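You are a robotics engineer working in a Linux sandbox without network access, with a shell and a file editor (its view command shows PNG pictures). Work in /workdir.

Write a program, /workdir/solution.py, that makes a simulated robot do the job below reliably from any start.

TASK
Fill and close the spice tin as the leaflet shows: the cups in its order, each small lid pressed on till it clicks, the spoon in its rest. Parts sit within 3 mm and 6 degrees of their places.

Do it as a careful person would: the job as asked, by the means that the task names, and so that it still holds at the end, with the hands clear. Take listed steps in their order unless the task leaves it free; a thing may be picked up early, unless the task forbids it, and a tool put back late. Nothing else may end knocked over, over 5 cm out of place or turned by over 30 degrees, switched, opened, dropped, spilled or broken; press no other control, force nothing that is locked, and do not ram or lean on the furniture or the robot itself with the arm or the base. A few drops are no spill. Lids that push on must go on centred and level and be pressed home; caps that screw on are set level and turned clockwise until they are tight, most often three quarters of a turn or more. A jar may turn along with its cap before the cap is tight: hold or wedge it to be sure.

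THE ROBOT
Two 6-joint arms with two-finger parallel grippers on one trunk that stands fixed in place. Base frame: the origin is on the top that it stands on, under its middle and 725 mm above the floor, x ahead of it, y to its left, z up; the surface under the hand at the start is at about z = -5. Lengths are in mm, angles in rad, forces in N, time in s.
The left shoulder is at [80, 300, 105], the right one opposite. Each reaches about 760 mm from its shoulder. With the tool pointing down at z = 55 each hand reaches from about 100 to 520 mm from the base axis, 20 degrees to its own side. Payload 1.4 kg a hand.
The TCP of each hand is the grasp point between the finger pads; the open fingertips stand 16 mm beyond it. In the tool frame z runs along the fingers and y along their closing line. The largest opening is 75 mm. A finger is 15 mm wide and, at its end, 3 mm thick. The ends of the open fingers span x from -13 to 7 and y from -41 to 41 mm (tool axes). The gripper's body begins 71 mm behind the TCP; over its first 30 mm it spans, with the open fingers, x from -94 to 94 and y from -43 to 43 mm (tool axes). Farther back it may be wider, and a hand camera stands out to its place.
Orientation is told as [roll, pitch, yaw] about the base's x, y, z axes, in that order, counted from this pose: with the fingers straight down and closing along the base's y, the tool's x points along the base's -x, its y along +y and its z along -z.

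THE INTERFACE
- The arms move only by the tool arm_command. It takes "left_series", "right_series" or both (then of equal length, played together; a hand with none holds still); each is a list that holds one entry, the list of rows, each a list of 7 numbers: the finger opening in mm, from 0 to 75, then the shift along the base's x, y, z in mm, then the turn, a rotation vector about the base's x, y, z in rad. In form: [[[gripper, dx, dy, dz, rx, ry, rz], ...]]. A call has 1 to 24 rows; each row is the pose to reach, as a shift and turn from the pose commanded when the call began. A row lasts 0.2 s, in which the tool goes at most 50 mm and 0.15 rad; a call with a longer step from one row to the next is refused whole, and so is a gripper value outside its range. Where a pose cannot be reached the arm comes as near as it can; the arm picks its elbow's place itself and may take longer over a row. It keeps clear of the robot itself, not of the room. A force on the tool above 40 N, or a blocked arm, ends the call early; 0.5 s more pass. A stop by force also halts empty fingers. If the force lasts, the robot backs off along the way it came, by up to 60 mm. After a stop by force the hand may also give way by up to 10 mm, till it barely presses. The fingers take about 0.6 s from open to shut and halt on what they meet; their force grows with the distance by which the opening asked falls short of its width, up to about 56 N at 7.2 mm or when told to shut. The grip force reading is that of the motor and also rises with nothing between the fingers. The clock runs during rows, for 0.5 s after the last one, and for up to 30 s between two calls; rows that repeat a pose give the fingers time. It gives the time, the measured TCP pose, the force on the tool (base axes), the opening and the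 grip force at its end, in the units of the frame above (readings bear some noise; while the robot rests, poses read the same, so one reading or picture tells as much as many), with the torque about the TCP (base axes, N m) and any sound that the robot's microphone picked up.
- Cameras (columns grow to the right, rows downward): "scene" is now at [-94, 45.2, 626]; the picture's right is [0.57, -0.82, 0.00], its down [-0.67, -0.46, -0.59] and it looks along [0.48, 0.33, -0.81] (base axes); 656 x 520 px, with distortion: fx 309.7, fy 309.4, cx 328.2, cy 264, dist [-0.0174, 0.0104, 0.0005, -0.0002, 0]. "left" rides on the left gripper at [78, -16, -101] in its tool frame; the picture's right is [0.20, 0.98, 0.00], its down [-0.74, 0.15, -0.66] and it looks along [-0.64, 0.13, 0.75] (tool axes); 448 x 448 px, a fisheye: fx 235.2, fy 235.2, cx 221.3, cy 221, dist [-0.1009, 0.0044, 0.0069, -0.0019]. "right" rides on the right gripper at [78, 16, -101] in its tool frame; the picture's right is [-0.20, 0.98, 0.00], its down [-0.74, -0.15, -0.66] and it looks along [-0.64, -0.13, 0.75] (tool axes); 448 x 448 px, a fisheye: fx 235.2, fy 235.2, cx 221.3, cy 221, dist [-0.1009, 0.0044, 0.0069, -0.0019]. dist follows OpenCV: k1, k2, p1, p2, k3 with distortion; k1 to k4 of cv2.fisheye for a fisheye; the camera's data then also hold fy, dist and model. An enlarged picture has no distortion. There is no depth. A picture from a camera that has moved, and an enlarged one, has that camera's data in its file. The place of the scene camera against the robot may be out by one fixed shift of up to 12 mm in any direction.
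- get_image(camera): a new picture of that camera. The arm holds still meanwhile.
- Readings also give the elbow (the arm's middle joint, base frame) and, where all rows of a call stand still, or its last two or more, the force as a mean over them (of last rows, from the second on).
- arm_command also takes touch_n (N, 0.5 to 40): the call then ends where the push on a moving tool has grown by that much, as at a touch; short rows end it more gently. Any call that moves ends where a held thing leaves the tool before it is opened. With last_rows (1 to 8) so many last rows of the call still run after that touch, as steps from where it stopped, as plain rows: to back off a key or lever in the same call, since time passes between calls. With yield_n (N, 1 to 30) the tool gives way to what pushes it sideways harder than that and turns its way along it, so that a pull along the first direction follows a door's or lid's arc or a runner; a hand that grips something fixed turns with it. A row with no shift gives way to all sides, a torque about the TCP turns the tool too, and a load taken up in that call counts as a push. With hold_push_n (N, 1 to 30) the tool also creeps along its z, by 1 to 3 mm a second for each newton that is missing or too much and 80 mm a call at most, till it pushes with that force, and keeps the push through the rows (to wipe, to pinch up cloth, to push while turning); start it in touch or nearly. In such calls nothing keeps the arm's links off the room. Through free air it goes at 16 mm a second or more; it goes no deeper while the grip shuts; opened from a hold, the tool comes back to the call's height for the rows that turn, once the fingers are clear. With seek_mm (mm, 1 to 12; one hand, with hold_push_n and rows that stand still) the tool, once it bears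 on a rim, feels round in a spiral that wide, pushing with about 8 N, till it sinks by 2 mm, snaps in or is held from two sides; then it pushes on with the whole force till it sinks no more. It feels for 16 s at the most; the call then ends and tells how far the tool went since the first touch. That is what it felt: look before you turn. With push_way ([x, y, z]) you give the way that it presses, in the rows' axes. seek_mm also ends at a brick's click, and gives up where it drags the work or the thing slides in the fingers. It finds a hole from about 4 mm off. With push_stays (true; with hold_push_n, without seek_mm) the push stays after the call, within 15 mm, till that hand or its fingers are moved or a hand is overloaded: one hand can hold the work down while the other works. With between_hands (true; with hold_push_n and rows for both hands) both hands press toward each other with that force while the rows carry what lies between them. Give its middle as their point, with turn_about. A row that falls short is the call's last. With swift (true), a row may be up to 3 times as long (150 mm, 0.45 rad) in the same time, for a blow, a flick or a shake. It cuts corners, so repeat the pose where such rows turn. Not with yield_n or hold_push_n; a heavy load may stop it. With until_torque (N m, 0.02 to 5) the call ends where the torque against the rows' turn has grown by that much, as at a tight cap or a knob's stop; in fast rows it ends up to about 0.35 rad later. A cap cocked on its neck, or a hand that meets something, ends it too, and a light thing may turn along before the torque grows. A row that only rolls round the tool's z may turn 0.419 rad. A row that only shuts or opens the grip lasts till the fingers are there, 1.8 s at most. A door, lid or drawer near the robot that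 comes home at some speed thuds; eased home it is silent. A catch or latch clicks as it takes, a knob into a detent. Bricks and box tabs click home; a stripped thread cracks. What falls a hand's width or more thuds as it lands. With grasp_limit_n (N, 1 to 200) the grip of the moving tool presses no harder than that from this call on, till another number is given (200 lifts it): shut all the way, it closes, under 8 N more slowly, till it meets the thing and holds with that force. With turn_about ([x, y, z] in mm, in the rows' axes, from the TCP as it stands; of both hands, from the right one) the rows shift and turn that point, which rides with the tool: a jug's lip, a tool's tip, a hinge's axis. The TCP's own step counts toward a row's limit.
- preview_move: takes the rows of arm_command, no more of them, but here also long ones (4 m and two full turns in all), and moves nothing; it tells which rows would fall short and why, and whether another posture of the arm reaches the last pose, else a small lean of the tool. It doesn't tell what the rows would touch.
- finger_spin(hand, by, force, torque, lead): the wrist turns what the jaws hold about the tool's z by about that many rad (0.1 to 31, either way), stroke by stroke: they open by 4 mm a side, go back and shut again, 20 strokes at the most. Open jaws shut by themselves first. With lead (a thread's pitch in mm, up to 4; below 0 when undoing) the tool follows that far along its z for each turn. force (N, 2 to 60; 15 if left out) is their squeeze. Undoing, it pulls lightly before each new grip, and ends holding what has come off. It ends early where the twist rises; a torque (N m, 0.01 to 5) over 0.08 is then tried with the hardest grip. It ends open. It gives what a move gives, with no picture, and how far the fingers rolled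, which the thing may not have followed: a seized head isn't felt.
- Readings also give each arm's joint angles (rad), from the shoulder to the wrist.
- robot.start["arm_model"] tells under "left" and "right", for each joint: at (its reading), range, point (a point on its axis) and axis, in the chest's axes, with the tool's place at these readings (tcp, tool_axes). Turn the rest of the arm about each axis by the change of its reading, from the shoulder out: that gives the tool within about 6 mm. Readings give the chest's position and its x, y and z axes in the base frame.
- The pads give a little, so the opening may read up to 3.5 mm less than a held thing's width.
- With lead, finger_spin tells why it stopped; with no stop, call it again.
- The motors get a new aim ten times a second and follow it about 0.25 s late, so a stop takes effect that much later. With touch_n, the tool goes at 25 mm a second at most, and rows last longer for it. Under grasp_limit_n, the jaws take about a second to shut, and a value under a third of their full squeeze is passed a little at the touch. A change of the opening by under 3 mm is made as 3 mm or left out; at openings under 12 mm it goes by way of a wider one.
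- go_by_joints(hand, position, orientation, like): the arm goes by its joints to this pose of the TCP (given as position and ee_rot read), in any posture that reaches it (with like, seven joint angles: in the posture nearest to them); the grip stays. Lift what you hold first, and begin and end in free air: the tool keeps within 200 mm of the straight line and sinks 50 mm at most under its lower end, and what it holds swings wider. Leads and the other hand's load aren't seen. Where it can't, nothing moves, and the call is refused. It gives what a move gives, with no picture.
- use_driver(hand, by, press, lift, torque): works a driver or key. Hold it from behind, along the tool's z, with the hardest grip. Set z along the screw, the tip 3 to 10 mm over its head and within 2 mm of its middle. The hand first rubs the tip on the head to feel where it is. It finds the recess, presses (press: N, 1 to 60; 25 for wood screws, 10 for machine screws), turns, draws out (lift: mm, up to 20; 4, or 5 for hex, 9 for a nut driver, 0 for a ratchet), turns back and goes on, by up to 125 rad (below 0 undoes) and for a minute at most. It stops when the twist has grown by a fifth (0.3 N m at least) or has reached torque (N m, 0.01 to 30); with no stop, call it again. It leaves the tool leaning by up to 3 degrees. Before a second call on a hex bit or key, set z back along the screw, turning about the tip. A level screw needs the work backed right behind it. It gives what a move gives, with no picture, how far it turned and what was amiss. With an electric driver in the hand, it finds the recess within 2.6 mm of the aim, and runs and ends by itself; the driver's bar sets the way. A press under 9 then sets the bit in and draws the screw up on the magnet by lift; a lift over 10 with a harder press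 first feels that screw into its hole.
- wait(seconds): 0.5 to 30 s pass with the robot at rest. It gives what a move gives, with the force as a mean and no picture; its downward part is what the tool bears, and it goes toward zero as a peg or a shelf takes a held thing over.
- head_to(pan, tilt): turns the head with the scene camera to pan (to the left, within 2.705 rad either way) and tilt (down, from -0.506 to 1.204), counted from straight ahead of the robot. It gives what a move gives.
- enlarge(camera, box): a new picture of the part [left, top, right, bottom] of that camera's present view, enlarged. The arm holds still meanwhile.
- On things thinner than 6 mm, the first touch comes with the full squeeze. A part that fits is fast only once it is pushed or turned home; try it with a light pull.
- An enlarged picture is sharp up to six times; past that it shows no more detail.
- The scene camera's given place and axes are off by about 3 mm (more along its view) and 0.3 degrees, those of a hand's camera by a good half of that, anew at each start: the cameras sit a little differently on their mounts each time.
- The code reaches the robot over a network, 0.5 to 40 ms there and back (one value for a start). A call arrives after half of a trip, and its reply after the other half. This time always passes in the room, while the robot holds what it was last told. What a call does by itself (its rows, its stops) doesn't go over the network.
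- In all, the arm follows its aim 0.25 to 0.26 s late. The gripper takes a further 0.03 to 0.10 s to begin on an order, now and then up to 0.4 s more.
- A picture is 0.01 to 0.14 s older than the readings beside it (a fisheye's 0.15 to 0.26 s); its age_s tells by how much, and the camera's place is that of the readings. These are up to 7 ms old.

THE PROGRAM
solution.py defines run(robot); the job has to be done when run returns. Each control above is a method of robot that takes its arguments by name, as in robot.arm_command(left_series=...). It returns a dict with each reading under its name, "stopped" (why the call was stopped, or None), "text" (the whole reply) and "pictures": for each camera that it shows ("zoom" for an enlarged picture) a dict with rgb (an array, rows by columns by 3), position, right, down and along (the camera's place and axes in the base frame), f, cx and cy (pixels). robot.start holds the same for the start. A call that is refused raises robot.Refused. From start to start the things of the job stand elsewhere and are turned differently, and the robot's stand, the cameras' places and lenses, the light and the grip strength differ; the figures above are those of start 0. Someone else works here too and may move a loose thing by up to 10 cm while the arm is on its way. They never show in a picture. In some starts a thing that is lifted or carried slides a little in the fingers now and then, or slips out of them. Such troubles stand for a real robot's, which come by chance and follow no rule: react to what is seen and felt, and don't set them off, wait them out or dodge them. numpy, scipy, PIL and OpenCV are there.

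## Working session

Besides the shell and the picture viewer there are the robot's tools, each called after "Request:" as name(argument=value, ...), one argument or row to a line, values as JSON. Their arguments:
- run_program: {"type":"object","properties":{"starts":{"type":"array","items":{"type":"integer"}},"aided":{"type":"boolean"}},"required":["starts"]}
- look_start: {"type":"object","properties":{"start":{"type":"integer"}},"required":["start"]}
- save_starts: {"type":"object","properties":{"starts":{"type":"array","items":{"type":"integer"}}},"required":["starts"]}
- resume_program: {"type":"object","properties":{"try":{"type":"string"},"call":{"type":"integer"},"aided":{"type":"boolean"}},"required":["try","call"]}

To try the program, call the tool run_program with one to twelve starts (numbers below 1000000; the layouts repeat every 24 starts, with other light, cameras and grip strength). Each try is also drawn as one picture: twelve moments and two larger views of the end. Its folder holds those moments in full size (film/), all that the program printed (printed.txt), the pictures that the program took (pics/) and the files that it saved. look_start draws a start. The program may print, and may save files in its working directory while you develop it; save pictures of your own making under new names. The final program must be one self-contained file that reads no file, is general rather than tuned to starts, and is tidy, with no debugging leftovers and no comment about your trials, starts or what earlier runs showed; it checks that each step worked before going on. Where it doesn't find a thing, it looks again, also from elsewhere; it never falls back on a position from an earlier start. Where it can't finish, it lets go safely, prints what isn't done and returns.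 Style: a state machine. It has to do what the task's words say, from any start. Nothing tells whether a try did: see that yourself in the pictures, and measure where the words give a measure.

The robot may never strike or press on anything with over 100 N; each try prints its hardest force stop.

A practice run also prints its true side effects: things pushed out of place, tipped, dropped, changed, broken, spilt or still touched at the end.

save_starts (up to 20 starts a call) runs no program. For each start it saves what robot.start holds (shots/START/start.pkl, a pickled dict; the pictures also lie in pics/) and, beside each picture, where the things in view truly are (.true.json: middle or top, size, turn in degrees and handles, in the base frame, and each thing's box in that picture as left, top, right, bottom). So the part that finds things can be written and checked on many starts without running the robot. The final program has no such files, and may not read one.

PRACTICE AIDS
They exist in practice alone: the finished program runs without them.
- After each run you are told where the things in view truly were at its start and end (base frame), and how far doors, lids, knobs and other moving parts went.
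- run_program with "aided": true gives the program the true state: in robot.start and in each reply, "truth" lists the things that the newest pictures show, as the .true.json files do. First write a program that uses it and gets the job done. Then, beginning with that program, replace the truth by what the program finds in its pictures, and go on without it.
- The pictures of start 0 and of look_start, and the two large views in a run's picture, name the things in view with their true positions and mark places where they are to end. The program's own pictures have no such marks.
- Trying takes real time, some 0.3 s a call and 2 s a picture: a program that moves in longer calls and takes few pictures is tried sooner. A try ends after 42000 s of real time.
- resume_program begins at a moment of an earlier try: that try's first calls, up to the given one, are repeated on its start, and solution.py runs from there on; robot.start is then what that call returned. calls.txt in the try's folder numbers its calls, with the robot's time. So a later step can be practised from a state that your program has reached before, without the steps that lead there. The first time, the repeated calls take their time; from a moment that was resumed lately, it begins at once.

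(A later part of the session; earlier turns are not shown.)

```bash
cd /workdir && ls . src dev runs shots
```

```text
.:
dev
mont.py
pics
runs
shots
solution.py
src
start0

dev:
__pycache__
basic.py
fit.py
fit1.pkl
geo.py
rec.pkl
t1.py
t2.py
t3.py
t4.py
t5.py
t6.py
t7.py
t8.py
t9.py

runs:
002_start8
003_start8
004_start8
005_start0
005_start1
005_start8
006_start0

shots:
0
1
11
2
3
4
5
6
7
8
9

src:
a_geometry.py
b_sight.py
```

```bash
cd /workdir && cat src/a_geometry.py
```

```text
"""Fills and closes the spice tin as its leaflet shows.

The head camera finds the parts. One Kalman filter then keeps their poses, the errors of the arm
and the seats of both cameras, and is corrected by fitting the parts' edges to every picture.
A state machine takes each part, aligns it by sight, sets or presses it home and checks it.

Lengths are in mm and angles in rad. The work frame is the base frame with z = 0 on the mat.
The hand frame has its origin at the TCP, x away from the camera and z towards the wrist.
"""
from dataclasses import dataclass, field
from enum import Enum, auto
from itertools import product

import cv2
import numpy as np
from scipy.optimize import least_squares, linear_sum_assignment
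from scipy.spatial import ConvexHull

# ---------------------------------------------------------------- rigid motions

UP = np.array([0.0, 0.0, 1.0])
DEG = np.pi / 180


def shift(x=0.0, y=0.0, z=0.0):
    pose = np.eye(4)
    pose[:3, 3] = x, y, z
    return pose


def turn(x=0.0, y=0.0, z=0.0):
    """The turn by this rotation vector."""
    pose = np.eye(4)
    pose[:3, :3] = cv2.Rodrigues(np.array([x, y, z], float))[0]
    return pose


def motion(six):
    return shift(*six[:3]) @ turn(*six[3:])


def inverse(pose):
    back = np.eye(4)
    back[:3, :3] = pose[:3, :3].T
    back[:3, 3] = -pose[:3, 3] @ pose[:3, :3]
    return back


def carry(pose, points):
    return np.asarray(points, float) @ pose[:3, :3].T + pose[:3, 3]


def difference(target, source):
    """The shift and the rotation vector, in the outer axes, that lead from source to target."""
    spin = cv2.Rodrigues(target[:3, :3] @ source[:3, :3].T)[0].ravel()
    return np.r_[target[:3, 3] - source[:3, 3], spin]


def displaced(pose, six):
    """The pose shifted, and turned about its own origin, in the outer axes."""
    moved = turn(*six[3:]) @ pose
    moved[:3, 3] = pose[:3, 3] + six[:3]
    return moved


def heading(pose):
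    return np.arctan2(-pose[0, 1], pose[1, 1])


def slant(pose):
    return np.arccos(np.clip(pose[2, 2], -1, 1))


def wrapped(angle, period=2 * np.pi):
    return (angle + period / 2) % period - period / 2


def unit(vectors):
    return vectors / (np.linalg.norm(vectors, axis=-1, keepdims=True) + 1e-12)


def circle(radius, z, count):
    angles = np.arange(count) * 2 * np.pi / count
    return np.c_[radius * np.cos(angles), radius * np.sin(angles), np.full(count, float(z))]


# ---------------------------------------------------------------- the left arm and its hand

SHOULDER = np.array([60.0, 300.0, 105.0])
SHOULDER_OFFSET, UPPER_ARM, WRIST_DROP = 20.0, 264.0, 74.04
FOREARM, FOREARM_BEND = np.hypot(245, 60), np.arctan2(60, 245)
WRIST = np.array([44.0, 0.0, 166.3])
JOINT_RANGE = np.array([[-2.583, 3.019], [-1.536, 2.059], [0.6, 3.054],
                        [-1.536, 1.536], [0.035, 3.107], [-2.059, 2.059]])
CAMERA_SEAT = motion([-78.42, -15.28, 100.8, 1.6353, 2.0068, 0.751])
WIDE_OPEN = 75.0
TIP = -16.0


def links(q):
    """The frames of the shoulder, the elbow, the wrist's pitch joint and the hand."""
    shoulder = shift(*SHOULDER) @ turn(z=-q[0]) @ shift(x=SHOULDER_OFFSET) @ turn(y=q[1])
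    elbow = shoulder @ shift(z=UPPER_ARM) @ turn(y=q[2] - FOREARM_BEND)
    pitch = elbow @ shift(z=FOREARM) @ turn(y=q[3] + FOREARM_BEND - np.pi)
    hand = pitch @ shift(z=-WRIST_DROP) @ turn(x=q[4] - np.pi / 2) @ turn(z=q[5]) @ shift(*-WRIST)
    return shoulder, elbow, pitch, hand


def joints_for(hand):
    """The joint angles for a pose of the hand; a pose too far away gives a straight elbow."""
    wrist = carry(hand, WRIST) - SHOULDER
    bearing = np.arctan2(wrist[1], wrist[0])
    axes = turn(z=-bearing) @ hand
    pitch = np.arctan2(axes[0, 2], axes[2, 2])
    out = np.hypot(*wrist[:2]) - SHOULDER_OFFSET + WRIST_DROP * np.sin(pitch)
    high = wrist[2] + WRIST_DROP * np.cos(pitch)
    cosine = (out ** 2 + high ** 2 - UPPER_ARM ** 2 - FOREARM ** 2) / (2 * UPPER_ARM * FOREARM)
    bend = np.arccos(np.clip(cosine, -1, 1))
    rise = np.arctan2(out, high) - np.arctan2(np.sin(bend), UPPER_ARM / FOREARM + np.cos(bend))
    elbow = bend + FOREARM_BEND
    return np.array([-bearing, rise, elbow, pitch + np.pi - rise - elbow,
                     np.arccos(np.clip(axes[1, 2], -1, 1)), np.arctan2(axes[1, 0], axes[1, 1])])


def finger_points(opening, side, heights, across=2):
    """Points on the inner and the outer face of a finger at these heights of the hand frame."""
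    points = []
    for z in heights:
        thickness = np.interp(z, [TIP, 0, 12, 25, 50, 70], [2.7, 4.3, 6.3, 11.5, 27, 27])
        for x in np.linspace(-5.2 - 0.08 * (z - TIP), 6.4 + 0.83 * (z - TIP), across):
            points += [(x, side * opening / 2, z), (x, side * (opening / 2 + thickness), z)]
    return np.array(points)


def corners(xs, ys, zs):
    return np.array(list(product(xs, ys, zs)), float)


HAND_BODY = corners((-8, 43, 94), (-45, 0, 45), (71, 101))
HAND_CAMERA = carry(CAMERA_SEAT, corners((-14, 14), (-14, 14), (-26, 2)))


# ---------------------------------------------------------------- the parts

@dataclass
class Edge:
    """A curve on a part. A rounded one shows only where it is the part's outline."""
    points: np.ndarray
    steps: np.ndarray
    outward: np.ndarray
    rounding: np.ndarray
    weight: np.ndarray


def edge(points, steps, outward, rounding, weight):
    ones = np.ones(len(points))
    return Edge(points, steps * ones[:, None], unit(outward * ones[:, None]),
                rounding * ones, weight * ones)


def ring(radius, z, weight=1.0, rounding=0.0, at=(0, 0, 0), facing=1):
    points = circle(radius, 0, max(20, int(np.pi * radius)))
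    steps = (np.roll(points, -1, 0) - np.roll(points, 1, 0)) / 2
    return edge(points + at + z * UP, steps, unit(points) + facing * UP, rounding, weight)


def line(start, end, weight=1.0, rounding=0.0, outward=UP):
    span = np.subtract(end, start)
    count = max(3, int(np.linalg.norm(span) / 1.5))
    points = start + np.outer(np.arange(count) + 0.5, span / count)
    return edge(points, span / count, np.array(outward, float), rounding, weight)


def joined(edges):
    return Edge(*(np.concatenate(column) for column in zip(*(vars(e).values() for e in edges))))


@dataclass(eq=False)
class Shape:
    """A kind of part, with its origin under the middle of its key circle."""
    radius: float
    height: float
    key: tuple             # radius and height of the circle by which it is found
    edges: Edge
    tubes: list            # its solid: x, inner radius, outer radius, bottom, top
    period: float = 0.0    # the turn after which it looks the same; 0 if it is round


CUP_HEIGHT, FILL_HEIGHT, TIN_HEIGHT, TIN_FLOOR, TIN_INSIDE = 34.0, 24.0, 64.0, 2.0, 92.0
SMALL_PLUG, BIG_PLUG, BIG_LID_TOP = 5.0, 8.0, 12.0
STUD_CIRCLE, CUP_CIRCLE = 35.0, 60.5
REST_X, REST_TOP, SPOON_MIDDLE = -52.0, 17.0, -29.0


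def stud_edges():
    return [ring(4.2, TIN_FLOOR + 1, 1.0, at=at)
            for at in carry(turn(z=30 * DEG), circle(STUD_CIRCLE, 0, 6))]


def rest_edges():
    edges = []
    for end, (wide, long) in product((-1, 1), ((14.5, 43.5), (17.5, 46.5))):
        path = [(REST_X + x, end * y, REST_TOP)
                for x, y in ((-wide, 18), (-wide, long), (wide, long), (wide, 18))]
        edges += [line(a, b, 0.7) for a, b in zip(path, path[1:])]
    return edges


def handle_edges():
    edges = []
    for rise in (-1, 1):
        z = 5 + 2 * rise
        edges += [line((-67, 3 * side, z), (-14, 3 * side, z), 1.0, 3.0, (0, side, rise))
                  for side in (-1, 1)]
        edges.append(line((-67, -3, z), (-67, 3, z), 2.0, 3.0, (-1, 0, rise)))
    return edges


def finger_edges():
    edges = []
    for side in (-1, 1):
        edges.append(line((7.4, side * 37.5, -14.5), (20.5, side * 37.5, 0)))
        edges.append(line((-6, side * 39.9, -11), (-7.5, side * 43.6, 11)))
    return edges


TIN = Shape(94, TIN_HEIGHT, (93, TIN_HEIGHT),
            joined([ring(94, 63.4), ring(92, 63.4), *stud_edges()]),
            [(0, TIN_INSIDE, 94, 0, 63.4)], 60 * DEG)
CUP = Shape(29, CUP_HEIGHT, (28, CUP_HEIGHT),
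            joined([ring(29, CUP_HEIGHT), ring(26.8, CUP_HEIGHT), ring(29, 30, 0.7),
                    ring(26.8, FILL_HEIGHT, 0.3), ring(29, 4.5, 0.5)]),
            [(0, 26.8, 29, FILL_HEIGHT, CUP_HEIGHT), (0, 0, 29, 0, FILL_HEIGHT)])
SMALL_LID = Shape(28.6, 21, (28.6, 8),
                  joined([ring(28.6, 8), ring(21.9, 8), ring(5, 19, 1.0, 2.0),
                          ring(5, 10, 0.5, 2.0, facing=-1)]),
                  [(0, 0, 28.6, SMALL_PLUG, 8), (0, 0, 6.4, 8, 20)])
BIG_LID = Shape(95, 33, (94.5, 10.5),
                joined([ring(95, 9.5), ring(93.4, BIG_LID_TOP, 0.7), ring(9, 29, 1.5, 4.0),
                        *rest_edges()]),
                [(0, 0, 94, BIG_PLUG, 11), (0, 0, 12, BIG_LID_TOP, 31)], 2 * np.pi)
SPOON = Shape(12, 11, (11, 11),
              joined([ring(12, 11), ring(10, 11, 0.5), *handle_edges()]),
              [(0, 0, 9, 0, 10)] + [(x, 0, 4.5, 1, 8.5) for x in range(-64, -10, 8)], 2 * np.pi)
OPEN_FINGERS = Shape(0, 0, (0, 0), joined(finger_edges()), [])
```

```bash
cd /workdir && cat src/b_sight.py
```

```text
# ---------------------------------------------------------------- pictures

class Picture:
    """An enlarged, undistorted picture and its edges."""
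    BINS = 12

    def __init__(self, data, camera):
        self.camera = camera
        self.rgb = np.ascontiguousarray(data["rgb"])
        self.f = data["f"]
        self.centre = np.array([data["cx"], data["cy"]]) - 0.5
        self.size = np.array(self.rgb.shape[1::-1])
        lab = cv2.cvtColor(self.rgb.astype(np.float32) / 255, cv2.COLOR_RGB2Lab)
        self.lab = cv2.GaussianBlur(lab, (0, 0), 0.7)
        self.gx, self.gy = cv2.Scharr(self.lab, -1, 1, 0) / 32, cv2.Scharr(self.lab, -1, 0, 1) / 32
        along = (self.gx ** 2 - self.gy ** 2).sum(2)
        skew = 2 * (self.gx * self.gy).sum(2)
        angle, strength = np.arctan2(skew, along) / 2, 100 * np.sqrt(np.hypot(along, skew))
        edges = cv2.Canny((strength * np.cos(angle)).astype(np.int16),
                          (strength * np.sin(angle)).astype(np.int16), 130, 260, L2gradient=True)
        rows, columns = np.nonzero(edges)
        self.distances = np.empty((self.BINS, *edges.shape), np.float32)
        for index in range(self.BINS):
            alike = np.abs(np.sin(angle[rows, columns] - index * np.pi / self.BINS)) < 0.3
            blank = np.ones(edges.shape, np.uint8)
            blank[rows[alike], columns[alike]] = 0
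            self.distances[index] = cv2.distanceTransform(blank, cv2.DIST_L2, 3)

    def pixels(self, points):
        """The pixels of points that are given in the camera's frame."""
        return self.centre + self.f * points[..., :2] / np.maximum(points[..., 2:], 1e-3)

    def holds(self, pixels):
        return ((pixels > 3) & (pixels < self.size - 4)).all(-1)

    def miss(self, pixels, normals, cap):
        """How far each pixel is from an edge with that normal, as a share of cap."""
        bins = np.rint(np.arctan2(normals[..., 1], normals[..., 0]) / np.pi * self.BINS)
        columns = np.rint(pixels[..., 0].clip(0, self.size[0] - 1)).astype(np.int32)
        rows = np.rint(pixels[..., 1].clip(0, self.size[1] - 1)).astype(np.int32)
        return np.minimum(self.distances[bins.astype(np.int32) % self.BINS, rows, columns] / cap, 1)

    def nearest_edge(self, pixels, normals, reach):
        """The offset along each normal to the nearest edge across it, and that edge's strength."""
        offsets = np.arange(-np.ceil(reach) - 1, np.ceil(reach) + 1.1, 0.5)
        spots = (pixels[:, None] + offsets[:, None] * normals[:, None]).astype(np.float32)
        gx, gy = (cv2.remap(g, spots, None, cv2.INTER_CUBIC) for g in (self.gx, self.gy))
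        nx, ny = normals[:, None, :1], normals[:, None, 1:]
        across = np.linalg.norm(gx * nx + gy * ny, axis=2)
        along = np.linalg.norm(gy * nx - gx * ny, axis=2)[:, 2:-2]
        before, here, after = across[:, :-4], across[:, 2:-2], across[:, 4:]
        peak = (here >= across[:, 1:-3]) & (here > across[:, 3:-1]) & (here > 1.2)
        peak &= (here > np.maximum(before, after)) & (along < here / 2)
        nudge = (before - after) / np.minimum(before - 2 * here + after, -1e-6) / 2
        found = np.where(peak, offsets[2:-2] + nudge.clip(-0.5, 0.5), 99.0)
        nearest = np.arange(len(pixels)), np.abs(found).argmin(1)
        return found[nearest], here[nearest]


def behind_tube(points, eye, tube, slack=0.25):
    """Tells for each point whether the upright tube stands between it and the eye."""
    x, inner, outer, bottom, top = tube
    start, way = points[:, :2] - (x, 0), eye - points
    rise = np.where(np.abs(way[:, 2]) < 1e-6, 1e-6, way[:, 2])
    ends = (np.array([[bottom + slack], [top - slack]]) - points[:, 2]) / rise
    first, last = ends.min(0).clip(0, 1), ends.max(0).clip(0, 1)
    closest = (-(start * way[:, :2]).sum(1) / ((way[:, :2] ** 2).sum(1) + 1e-9)).clip(first, last)
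    radii = [np.hypot(*(start + t[:, None] * way[:, :2]).T) for t in (closest, first, last)]
    return (last > first) & (radii[0] < outer - slack) & (np.maximum(*radii[1:]) > inner + slack)


def behind_hull(points, eye, planes, slack=0.8):
    """Tells for each point whether the convex body stands between it and the eye."""
    outside = points @ planes[:, :3].T + planes[:, 3] - slack
    rate = (eye - points) @ planes[:, :3].T + 1e-12
    crossing = -outside / rate
    enter = np.where(rate < 0, crossing, 0).max(1).clip(0, None)
    return enter < np.where(rate > 0, crossing, 1).min(1)


def arm_hulls(joints, hand, opening):
    """Convex bodies that cover the fingers, the hand and the arm, each as a list of planes."""
    bodies = [carry(hand, finger_points(opening, side, heights))
              for side in (-1, 1) for heights in ((TIP, 12), (12, 50, 70))]
    bracket = np.vstack([HAND_CAMERA, corners((20, 30), (-14, 14), (120, 145))])
    bodies += [carry(hand, HAND_BODY), carry(hand, corners((10, 78), (-34, 34), (100, 200)))]
    shoulder, elbow, pitch, _ = links(joints)
    bodies += [carry(shoulder, corners((-45, 45), (-45, 45), (-60, UPPER_ARM + 45))),
               carry(elbow, corners((-85, 40), (-50, 50), (-45, FOREARM + 40))),
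               carry(pitch, corners((-40, 75), (-40, 40), (-110, 40))), carry(hand, bracket)]
    return [ConvexHull(body).equations for body in bodies]


# ---------------------------------------------------------------- the model of the scene

@dataclass(eq=False)
class Frame:
    """A pose that the filter keeps, relative to its parent."""
    name: str
    slot: slice
    shape: Shape = None
    parent: "Frame" = None
    local: np.ndarray = field(default_factory=lambda: np.eye(4))
    known: bool = False    # it has been found, and not been missed since
    unsure: bool = False   # it may have moved by more than the width of a rim
    colour: np.ndarray = None

    def rides_on(self, other):
        return self is other or (self.parent is not None and self.parent.rides_on(other))


@dataclass
class Trace:
    """The points of a part's edges that a picture should show, in the part's frame."""
    points: np.ndarray
    steps: np.ndarray
    weight: np.ndarray
    in_view: float


@dataclass
class Fit:
    """A correction of the filter, and the share of each part's edges that it explains."""
    change: np.ndarray
    covariance: np.ndarray
    match: dict


def spread(flat, high, tilt, spin):
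    return np.array([flat, flat, high, tilt * DEG, tilt * DEG, spin * DEG])


class Scene:
    """An error-state Kalman filter over the arm's errors and a tree of frames."""
    ARM_SPREAD = np.r_[[0.02] * 3, [0.045] * 3, 10, 10, 8, 0.015, 0.03, 0.01, 0.012, 0.01, 0.01]
    PLAY = spread(0.8, 0.45, 0.25, 0.25)
    ASTRAY = spread(4, 3, 5, 4)
    GOOD_MATCH = 0.55

    def __init__(self):
        self.arm_errors = np.zeros(len(self.ARM_SPREAD))
        self.covariance = np.diag(self.ARM_SPREAD ** 2)
        self.frames, self.parts = [], []
        self.joints, self.opening = None, WIDE_OPEN
        self.random = np.random.default_rng(0)
        self.hand = self.add("hand", self.PLAY)
        self.hand_camera = self.add("left", spread(1.7, 2, 0.2, 0.2), self.hand, CAMERA_SEAT)
        self.head_camera = self.add("scene", spread(6, 7, 0.35, 0.35))
        self.fingers = self.add("fingers", spread(0.05, 0.05, 0.05, 0.05), self.hand)
        self.fingers.shape = OPEN_FINGERS

    def add(self, name, sigma, parent=None, local=np.eye(4)):
        start = len(self.covariance)
        frame = Frame(name, slice(start, start + 6), parent=parent, local=local)
        self.covariance = np.pad(self.covariance, (0, 6))
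        self.covariance[frame.slot, frame.slot] = np.diag(sigma ** 2)
        self.frames.append(frame)
        return frame

    def add_part(self, name, shape):
        part = self.add(name, self.ASTRAY)
        part.shape = shape
        self.parts.append(part)
        return part

    def known_parts(self):
        return [part for part in self.parts if part.known]

    # The arm's errors: joint offsets, sag, and the pose of its foot.

    @staticmethod
    def joint_errors(errors, q):
        upper, fore = np.sin(q[1]), np.sin(q[1] + q[2] - FOREARM_BEND) - 1
        return errors[:6] + [0, errors[12] * upper + errors[13] * fore, errors[14] * fore, 0, 0, 0]

    @staticmethod
    def foot(errors):
        return shift(*SHOULDER) @ motion(errors[6:12]) @ shift(*-SHOULDER)

    def true_hand(self, joints, change=0.0):
        errors = self.arm_errors + change
        return self.foot(errors) @ links(joints + self.joint_errors(errors, joints))[-1]

    def read_joints(self, hand):
        """What the joints read when the hand truly has this pose."""
        true = joints_for(inverse(self.foot(self.arm_errors)) @ hand)
        return true - self.joint_errors(self.arm_errors, true - self.arm_errors[:6])

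    # Poses and their uncertainty.

    def pose(self, frame, change=None):
        if frame is None:
            return np.eye(4)
        local = frame.local if change is None else frame.local @ motion(change[frame.slot])
        if frame is self.hand:
            errors = 0.0 if change is None else change[:len(self.arm_errors)]
            return self.true_hand(self.joints, errors) @ local
        return self.pose(frame.parent, change) @ local

    def twists(self, frame):
        """How the frame moves, as a twist in the work frame, with each number of the state."""
        if frame is None:
            return np.zeros((6, len(self.covariance)))
        twists, pose = self.twists(frame.parent), self.pose(frame)
        axes = pose[:3, :3]
        twists[:, frame.slot] = np.block([[axes, np.cross(pose[:3, 3], axes.T).T],
                                          [0 * axes, axes]])
        if frame is self.hand:
            back = inverse(self.true_hand(self.joints))
            for index, step in enumerate(np.eye(len(self.arm_errors)) * 1e-6):
                rate = (self.true_hand(self.joints, step) @ back - np.eye(4)) * 1e6
                twists[:, index] = *rate[:3, 3], rate[2, 1], rate[0, 2], rate[1, 0]
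        return twists

    def fade(self, frame, keep, sigma):
        """Keeps that share of what is known about the frame and adds new uncertainty."""
        self.covariance[frame.slot] *= keep
        self.covariance[:, frame.slot] *= keep
        self.covariance[frame.slot, frame.slot] += np.diag(sigma ** 2)

    def loosen(self, part, sigma):
        self.fade(part, 1.0, sigma)
        part.unsure |= bool(sigma[0] > 1)

    def put(self, part, pose, sigma, parent=None):
        part.parent, part.local = parent, inverse(self.pose(parent)) @ pose
        self.fade(part, 0.0, sigma)
        part.unsure = True

    def hand_moved(self, joints, opening):
        """Takes new readings; the farther the arm went, the less is known of its play."""
        travel = 1.0 if self.joints is None else np.abs(joints - self.joints).max()
        keep = 0.85 * np.exp(-travel / 0.4)
        self.hand.local = motion(keep * difference(self.hand.local, np.eye(4)))
        self.fade(self.hand, keep, self.PLAY * np.sqrt(1 - keep ** 2))
        self.joints, self.opening = joints, opening

    def accept(self, fit):
        self.arm_errors = self.arm_errors + fit.change[:len(self.arm_errors)]
        for frame in self.frames:
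            frame.local = frame.local @ motion(fit.change[frame.slot])
        self.covariance = (fit.covariance + fit.covariance.T) / 2
        for part in fit.match:
            part.known, part.unsure = True, False

    # Fitting edges.

    def hidden(self, points, eye, parts, change=None, by_arm=True):
        hidden = np.zeros(len(points), bool)
        middle = points.mean(0)
        way, size = unit(middle - eye), np.linalg.norm(points - middle, axis=1).max()
        for part in parts:
            pose = self.pose(part, change)
            if np.linalg.norm(np.cross(pose[:3, 3] - eye, way)) < size + part.shape.radius + 64:
                back = inverse(pose)
                for tube in part.shape.tubes:
                    hidden |= behind_tube(carry(back, points), carry(back, eye), tube)
        for planes in self.hulls if by_arm else ():
            if (planes[:, :3] @ eye + planes[:, 3]).max() > 8:
                hidden |= behind_hull(points, eye, planes)
        return hidden

    def trace(self, picture, part, change=None):
        edges, pose = part.shape.edges, self.pose(part, change)
        camera = self.pose(picture.camera, change)
        eye = camera[:3, 3]
        side = unit(np.cross(edges.steps, carry(inverse(pose), eye) - edges.points))
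        facing = (side * edges.outward).sum(1)
        points = edges.points + (edges.rounding * np.sign(facing))[:, None] * side
        shows = (edges.rounding == 0) | (np.abs(facing) > 0.7)
        shows &= ~self.hidden(carry(pose, points), eye, [part], change, by_arm=False)
        whole = edges.weight[shows].sum()
        to_camera = inverse(camera) @ pose
        pixels = picture.pixels(carry(to_camera, points))
        shows &= picture.holds(pixels)
        if shows.any() and part is not self.fingers:
            others = [other for other in self.known_parts() if other is not part]
            shows[shows] = ~self.hidden(carry(pose, points[shows]), eye, others, change)
        length = np.linalg.norm(picture.pixels(carry(to_camera, points + edges.steps)) - pixels,
                                axis=1)
        weight = edges.weight * np.minimum(length / 6, 1)
        return Trace(points[shows], edges.steps[shows], weight[shows],
                     edges.weight[shows].sum() / max(whole, 1))

    def projection(self, picture, part, trace, change):
        """The trace's pixels and normals, and how the pixels move with a twist of the part."""
        pose, camera = self.pose(part, change), self.pose(picture.camera, change)
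        to_camera = inverse(camera) @ pose
        seen = carry(to_camera, trace.points)
        pixels = picture.pixels(seen)
        ahead = unit(picture.pixels(carry(to_camera, trace.points + 0.05 * trace.steps)) - pixels)
        slope = (pixels - picture.centre)[:, :, None] * camera[:3, 2]
        pull = (picture.f * camera[:3, :2].T - slope) / np.maximum(seen[:, 2], 1)[:, None, None]
        flow = np.concatenate([pull, np.cross(carry(pose, trace.points)[:, None], pull)], axis=2)
        return pixels, ahead[:, ::-1] * (1, -1), flow

    def rough_change(self, picture, traces, twists):
        """Searches the six ways in which the picture is least certain for the best overlay."""
        views = [(*self.projection(picture, part, trace, None), trace.weight, twists[part])
                 for part, trace in traces.items()]
        pixels, normals, weight = (np.concatenate([view[i] for view in views]) for i in (0, 1, 3))
        flow = np.concatenate([view[2] @ view[4] for view in views])
        count = min(len(weight), 220)
        some = np.searchsorted(np.cumsum(weight), (np.arange(count) + 0.5) / count * weight.sum())
        pixels, normals, root = pixels[some], normals[some], np.linalg.cholesky(self.covariance)
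        across = np.einsum("ij,ijk->ik", normals, flow[some]) @ root
        _, sizes, ways = np.linalg.svd(across, full_matrices=False)
        basis = root @ ways[:6].T
        moves = (flow[some] @ basis).reshape(-1, 6).T.astype(np.float32)
        doubt = np.linalg.norm(sizes) / np.sqrt(count)
        crowd = int(np.clip(100 * doubt, 300, 1500))
        tries = np.vstack([np.zeros(6), 1.2 * self.random.normal(size=(2 * crowd, 6))])
        for cap in np.geomspace(np.clip(doubt, 3, 12), 2, 11):
            moved = pixels + (tries.astype(np.float32) @ moves).reshape(len(tries), -1, 2)
            cost = picture.miss(moved, normals, cap).mean(1) + 0.002 * (tries ** 2).sum(1)
            best = tries[np.argsort(cost)[:max(25, crowd // 25)]]
            jitter = self.random.normal(size=(crowd, len(best))) @ (best - best.mean(0))
            tries = np.vstack([best, best[self.random.integers(len(best), size=crowd)]
                               + 0.65 * jitter / np.sqrt(len(best))])
        return basis @ best[0]

    def fit(self, picture, parts, start=None):
        """Fits the parts' edges to the picture, leaving the filter as it is."""
        def traces_at(change):
            traces = {part: self.trace(picture, part, change) for part in parts}
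            return {part: trace for part, trace in traces.items() if len(trace.points) > 8}

        camera = self.twists(picture.camera)
        twists = {part: self.twists(part) - camera for part in parts}
        prior = np.linalg.inv(self.covariance)
        match, change = dict.fromkeys(parts, 0.0), start
        if change is None:
            traces = traces_at(None)
            change = self.rough_change(picture, traces, twists) if traces else np.zeros(len(prior))
        traces = traces_at(change)
        for reach in (5, 4, 3, 2.4, 2, 2):
            information, pull = prior.copy(), -prior @ change
            for part, trace in traces.items():
                pixels, normals, flow = self.projection(picture, part, trace, change)
                offset, strength = picture.nearest_edge(pixels, normals, reach)
                weight = trace.weight * np.clip(1 - (offset / reach) ** 2, 0, 1) ** 2
                weight *= 0.5 * np.minimum(strength / 4, 1)
                rows = np.einsum("ij,ijk->ik", normals, flow)
                information += twists[part].T @ (rows.T @ (rows * weight[:, None])) @ twists[part]
                pull += twists[part].T @ (rows.T @ (weight * offset))
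                scale = np.linalg.norm(rows[:, :3], axis=1)
                near = np.abs(offset) < np.clip(0.3 * scale, 1.2, 2)
                match[part] = np.average(near, weights=trace.weight)
            change = change + np.linalg.solve(information, pull)
        return Fit(change, np.linalg.inv(information), match)

    def picture(self, data, camera):
        """Takes in a new picture, with the pose that the robot gives for its camera."""
        given = shift(*data["position"])
        left, _, right = np.linalg.svd(np.c_[data["right"], data["down"], data["along"]])
        given[:3, :3] = left @ right
        if camera is self.hand_camera:
            self.joints = joints_for(given @ inverse(CAMERA_SEAT))
        elif not camera.known:
            camera.local, camera.known = given, True
        self.hulls = arm_hulls(self.joints, self.pose(self.hand), self.opening)
        return Picture(data, camera)

    def observe(self, picture):
        """Corrects the filter by a picture; gives the parts it shows and those it should show."""
        traces = {part: self.trace(picture, part) for part in self.known_parts()}
        expected = [part for part, trace in traces.items()
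                    if trace.in_view > 0.15 and trace.weight.sum() > 12]
        steady = [part for part in expected if not part.unsure and part.parent is not self.hand]
        seen = {}
        if steady:
            fit = self.fit(picture, steady)
            good = [part for part in steady if fit.match[part] > self.GOOD_MATCH + 0.1]
            if good:
                fit = fit if good == steady else self.fit(picture, good, fit.change)
                self.accept(fit)
                seen.update(fit.match)
        for part in sorted(expected, key=lambda part: -traces[part].weight.sum()):
            if part not in seen and (traces[part].in_view > 0.4 or traces[part].weight.sum() > 80):
                seen.update(self.fit_alone(picture, part))
        return seen, [part for part in expected if traces[part].in_view > 0.5]

    def fit_alone(self, picture, part):
        """Fits one part where it is expected or, if that fails, somewhere around there."""
        fit = self.fit(picture, [part])
        if fit.match[part] < self.GOOD_MATCH + 0.15:
            before = self.covariance.copy()
            self.fade(part, 1.0, self.ASTRAY)
            wider = self.fit(picture, [part])
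            self.covariance = before
            if wider.match[part] > fit.match[part] + 0.12:
                fit = wider
        if fit.match[part] < self.GOOD_MATCH:
            return {}
        self.accept(fit)
        return fit.match

    # Finding parts anywhere in a picture.

    def circles(self, picture, shape, floor, count):
        """Places on the level floor where the picture shows the shape's key circle, best first."""
        camera = self.pose(picture.camera)
        radius, height = shape.key
        grid = np.dstack(np.meshgrid(*(np.arange(0, size, 2.0) for size in picture.size)))
        rays = np.dstack([(grid - picture.centre) / picture.f, np.ones(grid.shape[:2])])
        depth = (floor + height - camera[2, 3]) / np.minimum(rays @ camera[2, :3], -0.15)
        centres = (rays * depth[..., None]).astype(np.float32)
        rim = (circle(radius, 0, 24) @ camera[:3, :3]).astype(np.float32)
        cap = np.clip(0.07 * picture.f * radius / np.abs(depth), 2.5, 8)
        cost = np.ones(depth.shape, np.float32)
        for rows in np.array_split(np.arange(len(cost)), 12):
            pixels = picture.pixels(centres[rows, :, None] + rim)
            normals = (np.roll(pixels, 1, 2) - np.roll(pixels, -1, 2))[..., ::-1] * (1, -1)
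            miss = picture.miss(pixels, normals, cap[rows, :, None])
            cost[rows] = np.where(picture.holds(pixels), miss, 0.8).mean(2)
        least = (cost == cv2.erode(cost, np.ones((7, 7)))) & (cost < 0.62) & (depth > 0)
        best = np.argsort(cost[least])[:count]
        return carry(camera, centres[least][best]) - height * UP

    def best_spin(self, picture, part, within=np.pi):
        """The turn about its own axis at which the part's edges lie best on the picture's."""
        edges = part.shape.edges
        to_camera = inverse(self.pose(picture.camera)) @ self.pose(part)
        half = min(within, part.shape.period / 2)
        spins, costs = np.arange(-half, half, 1.5 * DEG), []
        for spin in spins:
            pose = to_camera @ turn(z=spin)
            side = unit(np.cross(edges.steps, inverse(pose)[:3, 3] - edges.points))
            facing = (side * edges.outward).sum(1)
            points = edges.points + (edges.rounding * np.sign(facing))[:, None] * side
            pixels = picture.pixels(carry(pose, points))
            ahead = picture.pixels(carry(pose, points + edges.steps)) - pixels
            miss = picture.miss(pixels, ahead[:, ::-1] * (1, -1), 3.0)
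            shows = (edges.rounding == 0) | (np.abs(facing) > 0.7)
            costs.append(np.where(picture.holds(pixels), miss, 0.9)[shows].mean())
        return spins[np.argmin(costs)]

    def fill_colour(self, picture, pose):
        """The Lab colour of the spice in a cup that has this pose."""
        camera = self.pose(picture.camera)
        points = np.vstack([circle(radius, FILL_HEIGHT, 2 * radius) for radius in (4, 9, 14, 19)])
        open_to_view = ~behind_tube(points, carry(inverse(pose), camera[:3, 3]), CUP.tubes[0], -2)
        pixels = picture.pixels(carry(inverse(camera) @ pose, points))
        pixels = pixels[open_to_view & picture.holds(pixels)].astype(int)
        return np.median(picture.lab[pixels[:, 1], pixels[:, 0]], axis=0) if len(pixels) else None
```

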